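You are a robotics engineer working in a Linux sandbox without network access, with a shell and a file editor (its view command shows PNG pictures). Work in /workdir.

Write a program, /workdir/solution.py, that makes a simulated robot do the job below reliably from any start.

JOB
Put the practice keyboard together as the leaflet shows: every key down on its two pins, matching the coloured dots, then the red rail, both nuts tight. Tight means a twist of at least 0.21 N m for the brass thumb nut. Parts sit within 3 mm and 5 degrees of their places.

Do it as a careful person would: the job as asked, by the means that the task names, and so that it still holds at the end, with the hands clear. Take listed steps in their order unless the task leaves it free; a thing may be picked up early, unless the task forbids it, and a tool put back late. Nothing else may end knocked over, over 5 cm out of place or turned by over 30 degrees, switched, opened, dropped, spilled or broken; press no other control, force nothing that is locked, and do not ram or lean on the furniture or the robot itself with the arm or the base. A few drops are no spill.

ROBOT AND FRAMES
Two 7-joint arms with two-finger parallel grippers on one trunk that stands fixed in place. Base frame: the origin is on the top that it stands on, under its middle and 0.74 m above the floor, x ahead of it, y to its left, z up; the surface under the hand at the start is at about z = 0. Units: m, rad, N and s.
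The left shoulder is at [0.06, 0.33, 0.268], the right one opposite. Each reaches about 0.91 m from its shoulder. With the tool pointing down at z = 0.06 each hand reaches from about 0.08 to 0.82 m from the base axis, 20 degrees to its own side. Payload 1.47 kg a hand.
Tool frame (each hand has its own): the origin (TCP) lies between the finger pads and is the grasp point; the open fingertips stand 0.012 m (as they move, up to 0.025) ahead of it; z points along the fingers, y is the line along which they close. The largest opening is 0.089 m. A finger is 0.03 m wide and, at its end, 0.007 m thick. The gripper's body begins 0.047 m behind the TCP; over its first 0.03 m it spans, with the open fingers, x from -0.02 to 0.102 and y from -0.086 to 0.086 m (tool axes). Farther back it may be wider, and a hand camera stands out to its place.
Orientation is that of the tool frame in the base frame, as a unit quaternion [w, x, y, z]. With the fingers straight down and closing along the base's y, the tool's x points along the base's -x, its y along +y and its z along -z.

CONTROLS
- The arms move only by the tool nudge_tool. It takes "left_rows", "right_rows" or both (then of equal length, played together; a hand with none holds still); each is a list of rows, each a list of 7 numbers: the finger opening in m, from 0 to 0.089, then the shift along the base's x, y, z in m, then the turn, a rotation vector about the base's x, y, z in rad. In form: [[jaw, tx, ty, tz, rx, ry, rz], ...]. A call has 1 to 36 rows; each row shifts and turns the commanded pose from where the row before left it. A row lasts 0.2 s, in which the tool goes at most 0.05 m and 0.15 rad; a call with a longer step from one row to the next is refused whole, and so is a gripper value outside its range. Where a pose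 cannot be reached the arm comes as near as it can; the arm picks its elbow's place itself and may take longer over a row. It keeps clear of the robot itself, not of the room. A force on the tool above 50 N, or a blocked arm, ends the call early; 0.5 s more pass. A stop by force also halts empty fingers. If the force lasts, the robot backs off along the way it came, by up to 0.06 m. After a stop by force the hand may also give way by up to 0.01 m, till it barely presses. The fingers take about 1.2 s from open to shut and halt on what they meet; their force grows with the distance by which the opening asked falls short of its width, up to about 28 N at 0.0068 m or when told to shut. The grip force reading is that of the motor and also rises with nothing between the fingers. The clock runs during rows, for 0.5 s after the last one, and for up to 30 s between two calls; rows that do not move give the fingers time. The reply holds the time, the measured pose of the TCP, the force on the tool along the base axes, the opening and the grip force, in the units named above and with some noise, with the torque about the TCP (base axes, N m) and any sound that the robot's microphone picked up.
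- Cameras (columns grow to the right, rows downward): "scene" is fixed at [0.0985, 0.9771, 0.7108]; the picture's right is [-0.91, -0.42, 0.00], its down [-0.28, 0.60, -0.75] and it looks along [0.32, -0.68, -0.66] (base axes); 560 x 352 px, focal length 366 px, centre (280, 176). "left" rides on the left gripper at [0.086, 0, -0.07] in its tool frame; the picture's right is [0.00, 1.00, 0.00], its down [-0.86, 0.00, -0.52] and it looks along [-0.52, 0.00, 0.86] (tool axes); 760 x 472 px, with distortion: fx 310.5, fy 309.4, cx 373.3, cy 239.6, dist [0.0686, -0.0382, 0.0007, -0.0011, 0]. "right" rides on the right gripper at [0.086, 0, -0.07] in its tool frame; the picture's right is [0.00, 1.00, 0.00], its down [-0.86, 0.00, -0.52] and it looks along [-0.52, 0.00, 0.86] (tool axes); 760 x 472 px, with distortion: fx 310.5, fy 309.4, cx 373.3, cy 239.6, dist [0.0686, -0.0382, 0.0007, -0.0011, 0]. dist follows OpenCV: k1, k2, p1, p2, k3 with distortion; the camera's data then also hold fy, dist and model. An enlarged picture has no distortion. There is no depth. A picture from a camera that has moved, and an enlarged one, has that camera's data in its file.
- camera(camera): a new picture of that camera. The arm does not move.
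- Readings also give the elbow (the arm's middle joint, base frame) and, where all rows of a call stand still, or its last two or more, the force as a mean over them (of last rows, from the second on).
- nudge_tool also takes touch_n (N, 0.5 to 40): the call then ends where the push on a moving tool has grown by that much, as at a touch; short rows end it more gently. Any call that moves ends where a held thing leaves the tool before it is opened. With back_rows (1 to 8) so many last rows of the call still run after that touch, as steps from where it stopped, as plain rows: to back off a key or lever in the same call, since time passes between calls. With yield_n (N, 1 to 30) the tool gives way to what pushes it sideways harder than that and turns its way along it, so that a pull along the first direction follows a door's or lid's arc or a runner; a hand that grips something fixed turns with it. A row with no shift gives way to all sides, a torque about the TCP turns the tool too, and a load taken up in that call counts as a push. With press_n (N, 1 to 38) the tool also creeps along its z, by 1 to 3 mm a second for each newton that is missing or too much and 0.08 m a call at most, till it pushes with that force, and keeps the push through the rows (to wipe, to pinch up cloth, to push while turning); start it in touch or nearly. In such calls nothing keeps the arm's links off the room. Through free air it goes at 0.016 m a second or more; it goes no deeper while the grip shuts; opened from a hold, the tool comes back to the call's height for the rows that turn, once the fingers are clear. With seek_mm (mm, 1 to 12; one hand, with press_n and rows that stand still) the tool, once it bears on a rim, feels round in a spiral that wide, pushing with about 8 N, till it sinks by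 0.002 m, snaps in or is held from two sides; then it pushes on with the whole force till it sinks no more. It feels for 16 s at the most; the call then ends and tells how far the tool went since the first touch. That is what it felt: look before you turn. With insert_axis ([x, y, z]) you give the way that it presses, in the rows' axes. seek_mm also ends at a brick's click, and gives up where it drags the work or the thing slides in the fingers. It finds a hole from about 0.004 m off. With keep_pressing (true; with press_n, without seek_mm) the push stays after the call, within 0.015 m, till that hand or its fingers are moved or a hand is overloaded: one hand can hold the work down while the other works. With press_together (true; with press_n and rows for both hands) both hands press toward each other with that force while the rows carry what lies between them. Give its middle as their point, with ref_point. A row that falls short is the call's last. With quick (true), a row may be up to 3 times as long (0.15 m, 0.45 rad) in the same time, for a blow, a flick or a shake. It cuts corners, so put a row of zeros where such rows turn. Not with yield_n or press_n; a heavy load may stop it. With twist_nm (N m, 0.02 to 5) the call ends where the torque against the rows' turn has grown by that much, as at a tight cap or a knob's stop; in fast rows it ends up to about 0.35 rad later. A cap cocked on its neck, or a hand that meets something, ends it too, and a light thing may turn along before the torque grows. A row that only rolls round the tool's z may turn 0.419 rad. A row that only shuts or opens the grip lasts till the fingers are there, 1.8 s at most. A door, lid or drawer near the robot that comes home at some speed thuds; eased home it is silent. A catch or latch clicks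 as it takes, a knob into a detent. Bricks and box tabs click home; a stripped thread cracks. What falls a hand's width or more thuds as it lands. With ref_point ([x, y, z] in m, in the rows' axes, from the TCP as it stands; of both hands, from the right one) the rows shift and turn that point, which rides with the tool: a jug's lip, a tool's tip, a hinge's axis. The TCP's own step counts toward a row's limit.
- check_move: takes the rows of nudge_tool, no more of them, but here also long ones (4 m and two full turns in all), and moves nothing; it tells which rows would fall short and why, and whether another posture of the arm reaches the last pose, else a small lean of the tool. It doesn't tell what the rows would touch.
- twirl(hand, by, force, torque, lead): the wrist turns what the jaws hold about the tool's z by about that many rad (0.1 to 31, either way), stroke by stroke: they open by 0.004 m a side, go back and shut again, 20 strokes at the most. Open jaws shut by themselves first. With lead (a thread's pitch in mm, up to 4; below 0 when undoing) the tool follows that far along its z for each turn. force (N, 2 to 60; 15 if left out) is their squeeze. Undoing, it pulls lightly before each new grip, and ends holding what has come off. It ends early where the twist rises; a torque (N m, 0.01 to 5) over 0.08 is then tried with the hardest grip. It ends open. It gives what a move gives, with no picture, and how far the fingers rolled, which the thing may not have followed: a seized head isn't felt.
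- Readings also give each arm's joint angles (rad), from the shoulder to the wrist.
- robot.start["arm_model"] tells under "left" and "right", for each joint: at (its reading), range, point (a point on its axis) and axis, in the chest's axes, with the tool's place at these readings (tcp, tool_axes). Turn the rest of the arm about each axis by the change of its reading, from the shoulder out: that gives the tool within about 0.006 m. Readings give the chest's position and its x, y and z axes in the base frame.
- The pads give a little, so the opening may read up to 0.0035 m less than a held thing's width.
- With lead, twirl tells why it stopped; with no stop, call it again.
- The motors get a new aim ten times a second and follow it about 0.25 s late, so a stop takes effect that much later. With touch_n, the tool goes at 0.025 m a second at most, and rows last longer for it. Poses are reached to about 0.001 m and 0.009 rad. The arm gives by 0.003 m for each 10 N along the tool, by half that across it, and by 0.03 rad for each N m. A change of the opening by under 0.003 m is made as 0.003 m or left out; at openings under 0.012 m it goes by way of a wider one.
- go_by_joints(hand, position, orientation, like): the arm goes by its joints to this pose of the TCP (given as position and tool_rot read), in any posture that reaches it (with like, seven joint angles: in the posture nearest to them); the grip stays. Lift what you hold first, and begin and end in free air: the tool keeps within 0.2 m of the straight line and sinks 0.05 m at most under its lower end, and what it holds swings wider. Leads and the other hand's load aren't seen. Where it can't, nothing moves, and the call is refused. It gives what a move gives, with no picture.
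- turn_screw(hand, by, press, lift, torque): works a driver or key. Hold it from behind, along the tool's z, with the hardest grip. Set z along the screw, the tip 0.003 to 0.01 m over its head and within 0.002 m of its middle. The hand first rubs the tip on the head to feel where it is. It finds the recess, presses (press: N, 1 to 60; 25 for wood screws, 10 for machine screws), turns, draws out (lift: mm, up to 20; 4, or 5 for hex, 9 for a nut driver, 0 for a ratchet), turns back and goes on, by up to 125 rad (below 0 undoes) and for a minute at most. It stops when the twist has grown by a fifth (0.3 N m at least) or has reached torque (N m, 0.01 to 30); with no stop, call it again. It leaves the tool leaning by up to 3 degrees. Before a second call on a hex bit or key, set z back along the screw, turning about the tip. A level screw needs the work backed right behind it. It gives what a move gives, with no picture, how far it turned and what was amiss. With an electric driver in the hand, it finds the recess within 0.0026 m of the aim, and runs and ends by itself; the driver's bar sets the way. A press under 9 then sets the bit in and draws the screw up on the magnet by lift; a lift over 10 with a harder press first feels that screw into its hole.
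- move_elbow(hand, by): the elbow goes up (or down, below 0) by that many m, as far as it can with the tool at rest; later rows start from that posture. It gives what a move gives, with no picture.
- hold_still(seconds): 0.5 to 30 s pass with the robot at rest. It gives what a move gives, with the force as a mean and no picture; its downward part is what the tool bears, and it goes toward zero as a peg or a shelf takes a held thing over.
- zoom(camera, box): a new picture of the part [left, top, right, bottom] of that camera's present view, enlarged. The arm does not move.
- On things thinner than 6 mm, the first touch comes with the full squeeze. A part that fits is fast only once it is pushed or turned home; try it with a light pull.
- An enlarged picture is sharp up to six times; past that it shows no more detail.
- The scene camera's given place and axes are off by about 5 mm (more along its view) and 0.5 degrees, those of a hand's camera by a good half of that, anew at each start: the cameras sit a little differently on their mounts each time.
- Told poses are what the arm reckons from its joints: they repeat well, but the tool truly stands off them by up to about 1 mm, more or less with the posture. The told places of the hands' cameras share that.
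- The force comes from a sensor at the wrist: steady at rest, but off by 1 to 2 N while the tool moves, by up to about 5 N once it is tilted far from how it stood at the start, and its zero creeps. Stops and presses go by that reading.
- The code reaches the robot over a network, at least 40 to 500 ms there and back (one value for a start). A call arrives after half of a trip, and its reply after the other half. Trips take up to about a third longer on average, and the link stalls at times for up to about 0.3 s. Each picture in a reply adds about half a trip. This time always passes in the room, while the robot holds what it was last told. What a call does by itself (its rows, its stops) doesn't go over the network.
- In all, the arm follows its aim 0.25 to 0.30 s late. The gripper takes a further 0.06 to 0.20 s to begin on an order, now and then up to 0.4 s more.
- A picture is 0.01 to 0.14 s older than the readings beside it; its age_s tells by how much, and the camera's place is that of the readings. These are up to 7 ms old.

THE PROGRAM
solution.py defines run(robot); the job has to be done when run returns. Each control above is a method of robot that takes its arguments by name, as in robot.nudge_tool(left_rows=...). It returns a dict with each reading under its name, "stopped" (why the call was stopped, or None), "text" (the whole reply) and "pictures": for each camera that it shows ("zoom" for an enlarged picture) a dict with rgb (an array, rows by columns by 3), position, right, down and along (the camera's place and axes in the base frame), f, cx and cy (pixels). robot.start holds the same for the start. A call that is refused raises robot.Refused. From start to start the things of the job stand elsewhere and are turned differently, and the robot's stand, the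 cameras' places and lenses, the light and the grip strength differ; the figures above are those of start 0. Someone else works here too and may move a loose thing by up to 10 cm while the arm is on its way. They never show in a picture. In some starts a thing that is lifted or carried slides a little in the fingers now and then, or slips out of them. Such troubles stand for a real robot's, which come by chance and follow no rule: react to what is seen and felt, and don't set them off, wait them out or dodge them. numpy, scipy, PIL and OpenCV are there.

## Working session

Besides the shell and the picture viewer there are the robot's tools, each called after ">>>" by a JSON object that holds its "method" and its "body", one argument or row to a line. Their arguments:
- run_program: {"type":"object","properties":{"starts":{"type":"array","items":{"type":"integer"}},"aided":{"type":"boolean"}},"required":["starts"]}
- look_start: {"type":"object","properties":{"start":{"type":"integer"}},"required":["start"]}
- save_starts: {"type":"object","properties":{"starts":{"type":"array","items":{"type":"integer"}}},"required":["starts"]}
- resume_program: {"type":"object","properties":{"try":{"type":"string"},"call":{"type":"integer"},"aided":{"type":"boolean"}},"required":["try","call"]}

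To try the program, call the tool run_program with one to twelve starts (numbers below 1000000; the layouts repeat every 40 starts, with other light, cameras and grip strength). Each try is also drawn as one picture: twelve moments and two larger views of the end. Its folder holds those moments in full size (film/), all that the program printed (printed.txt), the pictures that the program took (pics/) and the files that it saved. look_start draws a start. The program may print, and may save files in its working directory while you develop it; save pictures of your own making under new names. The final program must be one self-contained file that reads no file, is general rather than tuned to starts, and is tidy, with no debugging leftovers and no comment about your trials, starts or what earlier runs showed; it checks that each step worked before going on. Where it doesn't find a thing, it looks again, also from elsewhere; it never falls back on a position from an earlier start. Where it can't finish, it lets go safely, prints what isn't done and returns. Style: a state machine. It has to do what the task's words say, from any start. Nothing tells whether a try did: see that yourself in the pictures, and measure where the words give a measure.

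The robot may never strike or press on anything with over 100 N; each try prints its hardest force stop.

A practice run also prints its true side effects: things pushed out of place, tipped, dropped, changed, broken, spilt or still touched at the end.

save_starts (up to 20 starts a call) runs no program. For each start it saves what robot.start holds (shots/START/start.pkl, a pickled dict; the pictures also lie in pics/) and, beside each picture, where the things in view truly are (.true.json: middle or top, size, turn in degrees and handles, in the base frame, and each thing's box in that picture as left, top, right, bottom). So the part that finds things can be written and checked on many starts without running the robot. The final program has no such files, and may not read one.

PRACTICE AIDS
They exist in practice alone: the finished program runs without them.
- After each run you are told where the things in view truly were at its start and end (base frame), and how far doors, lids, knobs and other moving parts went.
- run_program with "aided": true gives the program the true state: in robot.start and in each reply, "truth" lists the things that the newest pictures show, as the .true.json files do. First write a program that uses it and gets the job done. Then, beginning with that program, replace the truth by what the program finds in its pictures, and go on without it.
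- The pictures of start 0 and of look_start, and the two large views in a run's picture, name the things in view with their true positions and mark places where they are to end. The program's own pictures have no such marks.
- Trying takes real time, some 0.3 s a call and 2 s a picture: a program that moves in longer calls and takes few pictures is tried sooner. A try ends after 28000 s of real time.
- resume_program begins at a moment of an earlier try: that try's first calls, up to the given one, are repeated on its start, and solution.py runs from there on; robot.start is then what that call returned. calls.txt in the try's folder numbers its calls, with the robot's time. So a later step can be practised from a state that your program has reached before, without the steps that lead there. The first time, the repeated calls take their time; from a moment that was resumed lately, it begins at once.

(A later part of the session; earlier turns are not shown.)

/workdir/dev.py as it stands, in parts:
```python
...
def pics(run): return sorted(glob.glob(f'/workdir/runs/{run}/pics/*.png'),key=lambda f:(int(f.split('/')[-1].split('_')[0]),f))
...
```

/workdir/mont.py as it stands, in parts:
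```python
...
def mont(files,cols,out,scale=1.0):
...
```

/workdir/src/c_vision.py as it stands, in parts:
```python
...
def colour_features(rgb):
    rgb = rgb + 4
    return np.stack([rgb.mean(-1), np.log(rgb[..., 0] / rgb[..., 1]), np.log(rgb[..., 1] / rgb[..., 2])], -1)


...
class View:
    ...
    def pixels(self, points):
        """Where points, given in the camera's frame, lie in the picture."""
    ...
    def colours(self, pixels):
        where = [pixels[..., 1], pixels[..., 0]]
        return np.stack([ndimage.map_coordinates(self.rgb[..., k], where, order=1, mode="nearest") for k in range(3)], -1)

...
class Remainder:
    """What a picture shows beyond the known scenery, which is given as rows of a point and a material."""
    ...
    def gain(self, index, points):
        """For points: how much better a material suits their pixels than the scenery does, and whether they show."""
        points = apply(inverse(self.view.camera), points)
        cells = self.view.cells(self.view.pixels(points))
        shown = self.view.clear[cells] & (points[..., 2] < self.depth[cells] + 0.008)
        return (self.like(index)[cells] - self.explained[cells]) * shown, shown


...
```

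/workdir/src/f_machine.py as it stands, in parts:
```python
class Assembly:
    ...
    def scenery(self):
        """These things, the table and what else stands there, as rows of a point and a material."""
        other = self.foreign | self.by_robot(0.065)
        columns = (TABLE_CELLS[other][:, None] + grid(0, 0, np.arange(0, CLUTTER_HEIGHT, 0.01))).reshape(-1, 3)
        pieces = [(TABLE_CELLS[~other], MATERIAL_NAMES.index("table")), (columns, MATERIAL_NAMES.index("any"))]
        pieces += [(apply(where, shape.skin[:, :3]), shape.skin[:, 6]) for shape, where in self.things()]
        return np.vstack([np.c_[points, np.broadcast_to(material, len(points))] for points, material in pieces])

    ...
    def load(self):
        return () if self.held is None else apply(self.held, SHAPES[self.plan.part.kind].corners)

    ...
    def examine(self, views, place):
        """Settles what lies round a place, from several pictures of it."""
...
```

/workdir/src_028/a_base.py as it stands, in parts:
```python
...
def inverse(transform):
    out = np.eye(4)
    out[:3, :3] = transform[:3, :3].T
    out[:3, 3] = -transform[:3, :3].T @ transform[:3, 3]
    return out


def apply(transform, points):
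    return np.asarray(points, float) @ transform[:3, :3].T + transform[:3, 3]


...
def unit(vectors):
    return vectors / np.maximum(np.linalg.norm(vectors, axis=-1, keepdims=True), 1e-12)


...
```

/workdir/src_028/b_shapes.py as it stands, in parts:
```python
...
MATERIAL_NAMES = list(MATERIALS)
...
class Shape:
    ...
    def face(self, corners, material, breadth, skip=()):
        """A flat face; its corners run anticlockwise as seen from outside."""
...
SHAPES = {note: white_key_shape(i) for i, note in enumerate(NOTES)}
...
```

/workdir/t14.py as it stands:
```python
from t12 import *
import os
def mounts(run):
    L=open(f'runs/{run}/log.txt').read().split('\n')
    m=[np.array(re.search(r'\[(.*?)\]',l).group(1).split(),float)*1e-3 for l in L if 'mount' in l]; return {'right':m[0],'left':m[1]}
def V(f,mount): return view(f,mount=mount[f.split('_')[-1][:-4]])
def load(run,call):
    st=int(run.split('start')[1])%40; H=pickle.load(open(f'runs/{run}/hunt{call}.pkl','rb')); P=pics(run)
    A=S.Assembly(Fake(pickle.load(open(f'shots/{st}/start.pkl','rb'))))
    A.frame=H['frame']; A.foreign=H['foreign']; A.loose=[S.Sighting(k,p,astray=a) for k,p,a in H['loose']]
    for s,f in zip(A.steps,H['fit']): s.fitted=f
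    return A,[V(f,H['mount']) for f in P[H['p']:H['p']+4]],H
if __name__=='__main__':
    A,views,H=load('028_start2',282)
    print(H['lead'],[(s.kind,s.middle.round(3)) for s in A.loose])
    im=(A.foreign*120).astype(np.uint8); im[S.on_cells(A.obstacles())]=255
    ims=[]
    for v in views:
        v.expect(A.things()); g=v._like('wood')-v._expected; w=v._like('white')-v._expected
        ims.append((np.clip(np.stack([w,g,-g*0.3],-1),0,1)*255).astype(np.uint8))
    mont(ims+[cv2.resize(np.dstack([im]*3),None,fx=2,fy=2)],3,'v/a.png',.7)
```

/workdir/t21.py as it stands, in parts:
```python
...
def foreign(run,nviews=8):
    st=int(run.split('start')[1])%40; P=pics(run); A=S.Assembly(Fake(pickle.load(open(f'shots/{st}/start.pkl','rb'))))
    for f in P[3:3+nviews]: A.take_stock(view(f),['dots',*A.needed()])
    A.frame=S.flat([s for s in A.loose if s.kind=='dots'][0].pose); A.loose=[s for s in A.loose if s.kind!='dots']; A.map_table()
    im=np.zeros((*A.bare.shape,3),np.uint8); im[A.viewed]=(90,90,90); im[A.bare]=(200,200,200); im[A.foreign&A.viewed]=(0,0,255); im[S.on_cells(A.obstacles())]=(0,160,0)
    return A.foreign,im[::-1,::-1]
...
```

View /workdir/v/a.png

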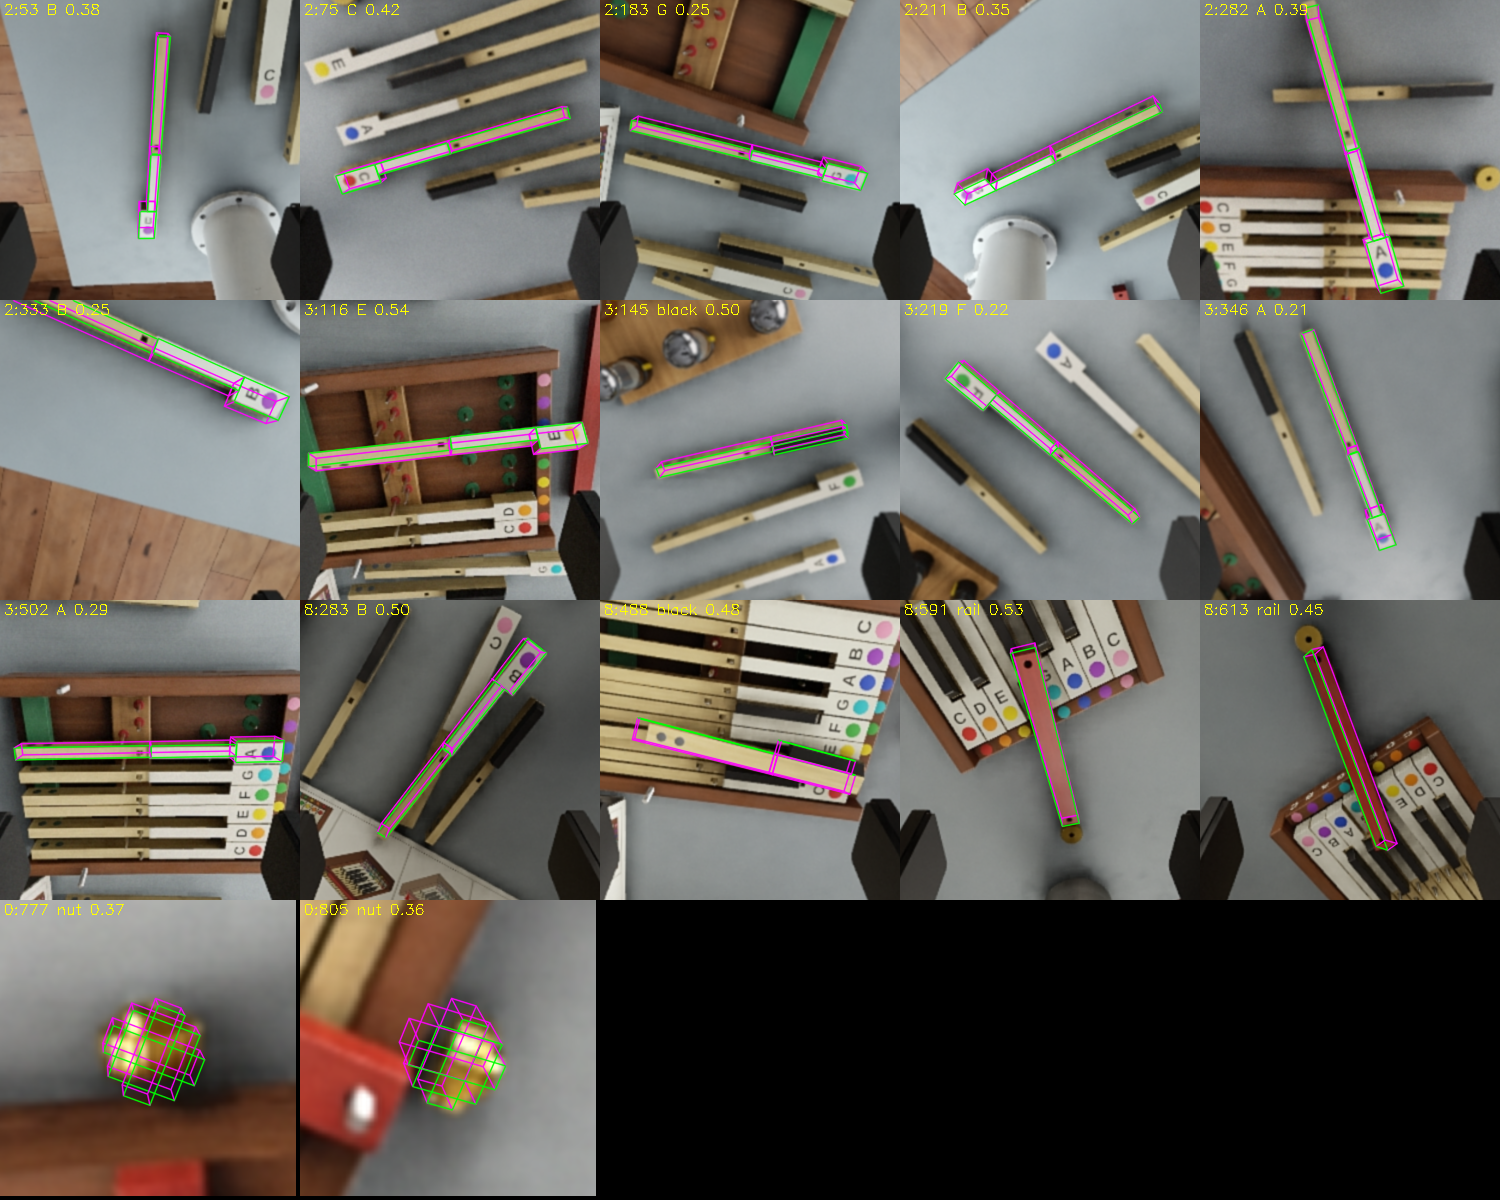

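```bash
cd /workdir && cat > t22.py <<'EOF'
from t21 import *
ims=[]
for call in (777,805):
    A,views,H=load('028_start0',call); P=pics('028_start0')
    for k,v in enumerate(views):
        u=v.pixels(S.apply(S.inverse(v.camera),(.5,.216,.012))).astype(int)
        ims.append(cv2.resize(cv2.imread(P[H['p']+k])[u[1]-25:u[1]+25,u[0]-25:u[0]+25],None,fx=7,fy=7,interpolation=cv2.INTER_CUBIC))
mont(ims,4,'v/a.png')
for run,call,kind in (('028_start3',346,'A'),('028_start2',183,'G'),('028_start3',116,'rail')):
    F,_=foreign(run); A,views,H=load(run,call); A.foreign=F
    if kind=='rail': P=[s for s in A.loose if s.kind=='rail'][0]; A.loose.remove(P); P=P.pose
    else: A.examine(views,H['lead']); P=A.loose.pop().pose
    sc=A.scenery(); sk=S.SHAPES[kind].skin
    for v in views:
        r=S.Remainder(v,sc); pts=S.apply(P,sk[:,:3]); n=sk[:,3:6]@P[:3,:3].T; face=(S.unit(v.camera[:3,3]-pts)*n).sum(1); out=[]
        col=S.colour_features(v.colours(v.pixels(S.apply(S.inverse(v.camera),pts))))
        for m in np.unique(sk[:,6]).astype(int):
            g,sh=r.gain(m,pts)
            for nm,sel in(('top',n[:,2]>.5),('side',n[:,2]<.5)):
                k=sel&(sk[:,6]==m)&(face>.1)&sh
                if k.sum()>60: out.append(f"{S.MATERIAL_NAMES[m]} {nm} {k.sum()} f{face[k].mean():.1f} g{g[k].mean():.2f} {np.median(col[k],0).round(2)}")
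        print(' | '.join(out))
    print()
EOF
python3 t22.py
```

```text
white top 396 f1.0 g-0.06 [2.1085e+02 2.0000e-02 5.0000e-02] | wood top 324 f0.9 g0.36 [1.7174e+02 9.0000e-02 2.6000e-01] | wood side 1054 f0.2 g0.16 [1.1477e+02 8.0000e-02 1.9000e-01]
white top 396 f0.9 g-0.11 [2.0674e+02 2.0000e-02 4.0000e-02] | white side 67 f0.3 g-0.88 [1.6582e+02 4.0000e-02 1.0000e-01] | wood top 324 f0.9 g0.28 [1.7077e+02 8.0000e-02 2.4000e-01] | wood side 1099 f0.3 g0.22 [1.044e+02 1.000e-01 2.500e-01]
white top 396 f0.9 g-0.10 [1.9712e+02 2.0000e-02 4.0000e-02] | wood top 324 f1.0 g0.22 [1.6351e+02 8.0000e-02 2.3000e-01] | wood side 903 f0.1 g0.12 [1.2038e+02 6.0000e-02 1.9000e-01]
white top 396 f0.9 g0.03 [2.1174e+02 2.0000e-02 4.0000e-02] | white side 61 f0.3 g-0.52 [1.801e+02 4.000e-02 9.000e-02] | wood top 324 f0.9 g0.35 [1.7528e+02 8.0000e-02 2.4000e-01] | wood side 1099 f0.3 g0.34 [1.0872e+02 1.0000e-01 2.8000e-01]

white top 396 f1.0 g0.02 [ 1.9385e+02 -1.0000e-02  6.0000e-02] | wood top 324 f0.9 g0.41 [1.4618e+02 9.0000e-02 3.2000e-01] | wood side 1054 f0.1 g0.14 [7.798e+01 4.000e-02 1.800e-01]
white top 396 f0.9 g-0.05 [ 1.9544e+02 -1.0000e-02  4.0000e-02] | white side 61 f0.3 g-0.88 [1.4175e+02 1.0000e-02 1.0000e-01] | wood top 324 f0.9 g0.38 [1.6036e+02 6.0000e-02 2.6000e-01] | wood side 1099 f0.3 g0.26 [62.05  0.1   0.3 ]
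white top 396 f0.9 g0.15 [ 2.1719e+02 -2.0000e-02  4.0000e-02] | wood top 324 f1.0 g0.26 [1.7237e+02 6.0000e-02 2.5000e-01]
white top 396 f0.9 g0.04 [ 2.0692e+02 -2.0000e-02  4.0000e-02] | white side 61 f0.3 g0.26 [ 2.1355e+02 -1.0000e-02  5.0000e-02] | wood top 324 f0.9 g0.39 [1.5922e+02 6.0000e-02 2.7000e-01] | wood side 1099 f0.3 g0.36 [84.05  0.1   0.32]

rail top 920 f1.0 g-0.11 [86.34  0.9   0.13]
rail top 810 f0.9 g-0.03 [1.0231e+02 7.1000e-01 9.0000e-02] | rail side 614 f0.4 g-0.62 [3.649e+01 6.000e-02 2.000e-02]
rail top 816 f0.8 g-0.05 [1.6105e+02 3.1000e-01 4.0000e-02] | rail side 585 f0.6 g-0.49 [23.07  0.27  0.06]
rail top 891 f0.8 g-0.06 [1.3219e+02 5.8000e-01 8.0000e-02] | rail side 714 f0.4 g-0.52 [3.323e+01 9.000e-02 3.000e-02]
```

View /workdir/v/a.png

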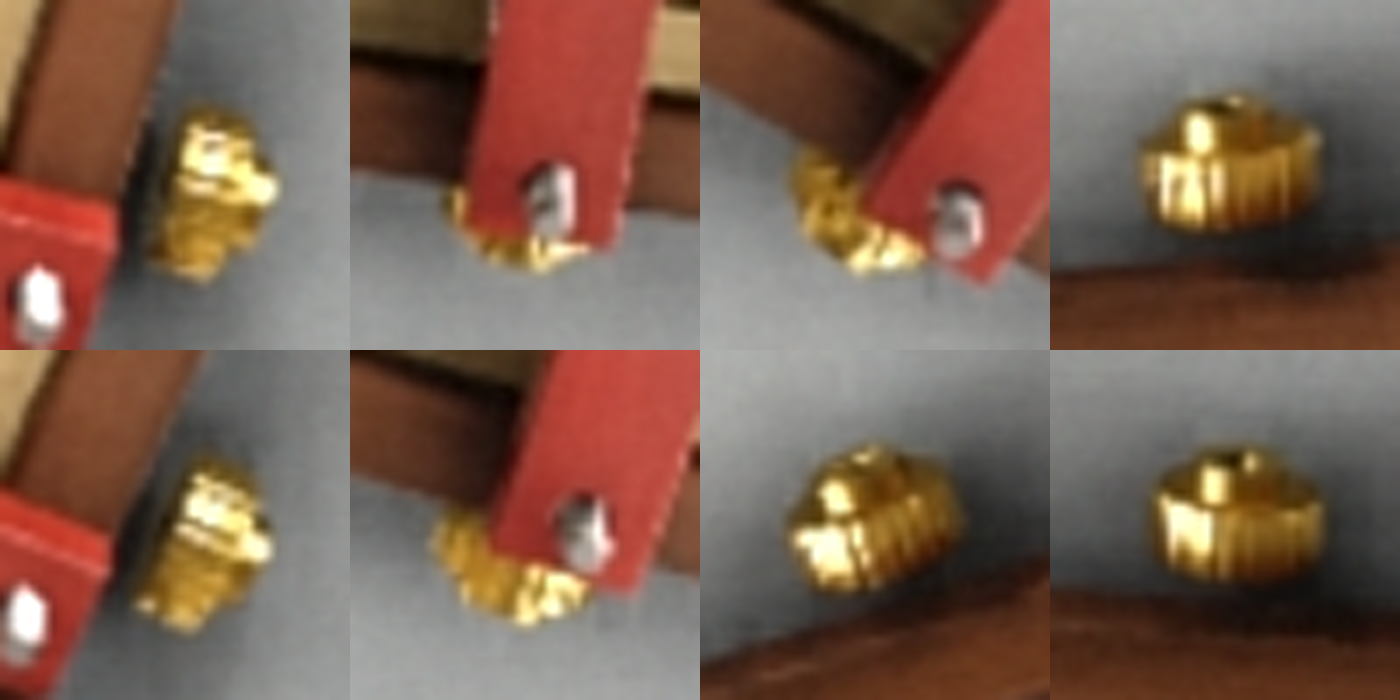

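```bash
cd /workdir && cat > t22.py <<'EOF'
from t21 import *
ims=[]
A,views,H=load('028_start3',116); P=pics('028_start3')
for k,v in enumerate(views):
    u=np.clip(v.pixels(S.apply(S.inverse(v.camera),(.16,-.006,.01))),130,(630,342)).astype(int)
    ims.append(cv2.resize(cv2.imread(P[H['p']+k])[u[1]-130:u[1]+130,u[0]-130:u[0]+130],None,fx=1.5,fy=1.5,interpolation=cv2.INTER_CUBIC))
A,views,H=load('028_start8',591); P=pics('028_start8')
for k,v in enumerate(views):
    u=np.clip(v.pixels(S.apply(S.inverse(v.camera),(.24,-.086,.04))),130,(630,342)).astype(int)
    ims.append(cv2.resize(cv2.imread(P[H['p']+k])[u[1]-130:u[1]+130,u[0]-130:u[0]+130],None,fx=1.5,fy=1.5,interpolation=cv2.INTER_CUBIC))
mont(ims,4,'v/a.png')
EOF
python3 t22.py; cat x_under.py | head -40
```

```text
def run(robot):
    A=Assembly(robot); A.survey()
    for kind in ('nut','nut','rail'):
        part=[s for s in A.loose if s.kind==kind and not getattr(s,'done',0)][0]; part.done=1
        arm=max(A.arms,key=lambda a:a.polar(part.pose)[0]); A.use(arm)
        print(kind,part.pose[:3,3])
        if kind=='rail': yaw=heading(part.pose)+np.pi/2; yaw=yaw if np.sin(yaw)*arm.side<0 else yaw+np.pi
        else: yaw=arm.polar(part.pose)[1]
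        h=pose(part.pose[:3,3],yaw)@camera_over((-0.24,0,0.2),0,-0.3)
        arm.follow(arm.route(h)); v=arm.look()
        u=v.pixels(apply(inverse(v.camera),part.pose[:3,3]+(0,0,.008)))
        w=60 if kind=='nut' else 130
        robot.zoom(camera=arm.name,box=[int(u[0]-w),int(u[1]-w*.6),int(u[0]+w),int(u[1]+w*.6)])
```

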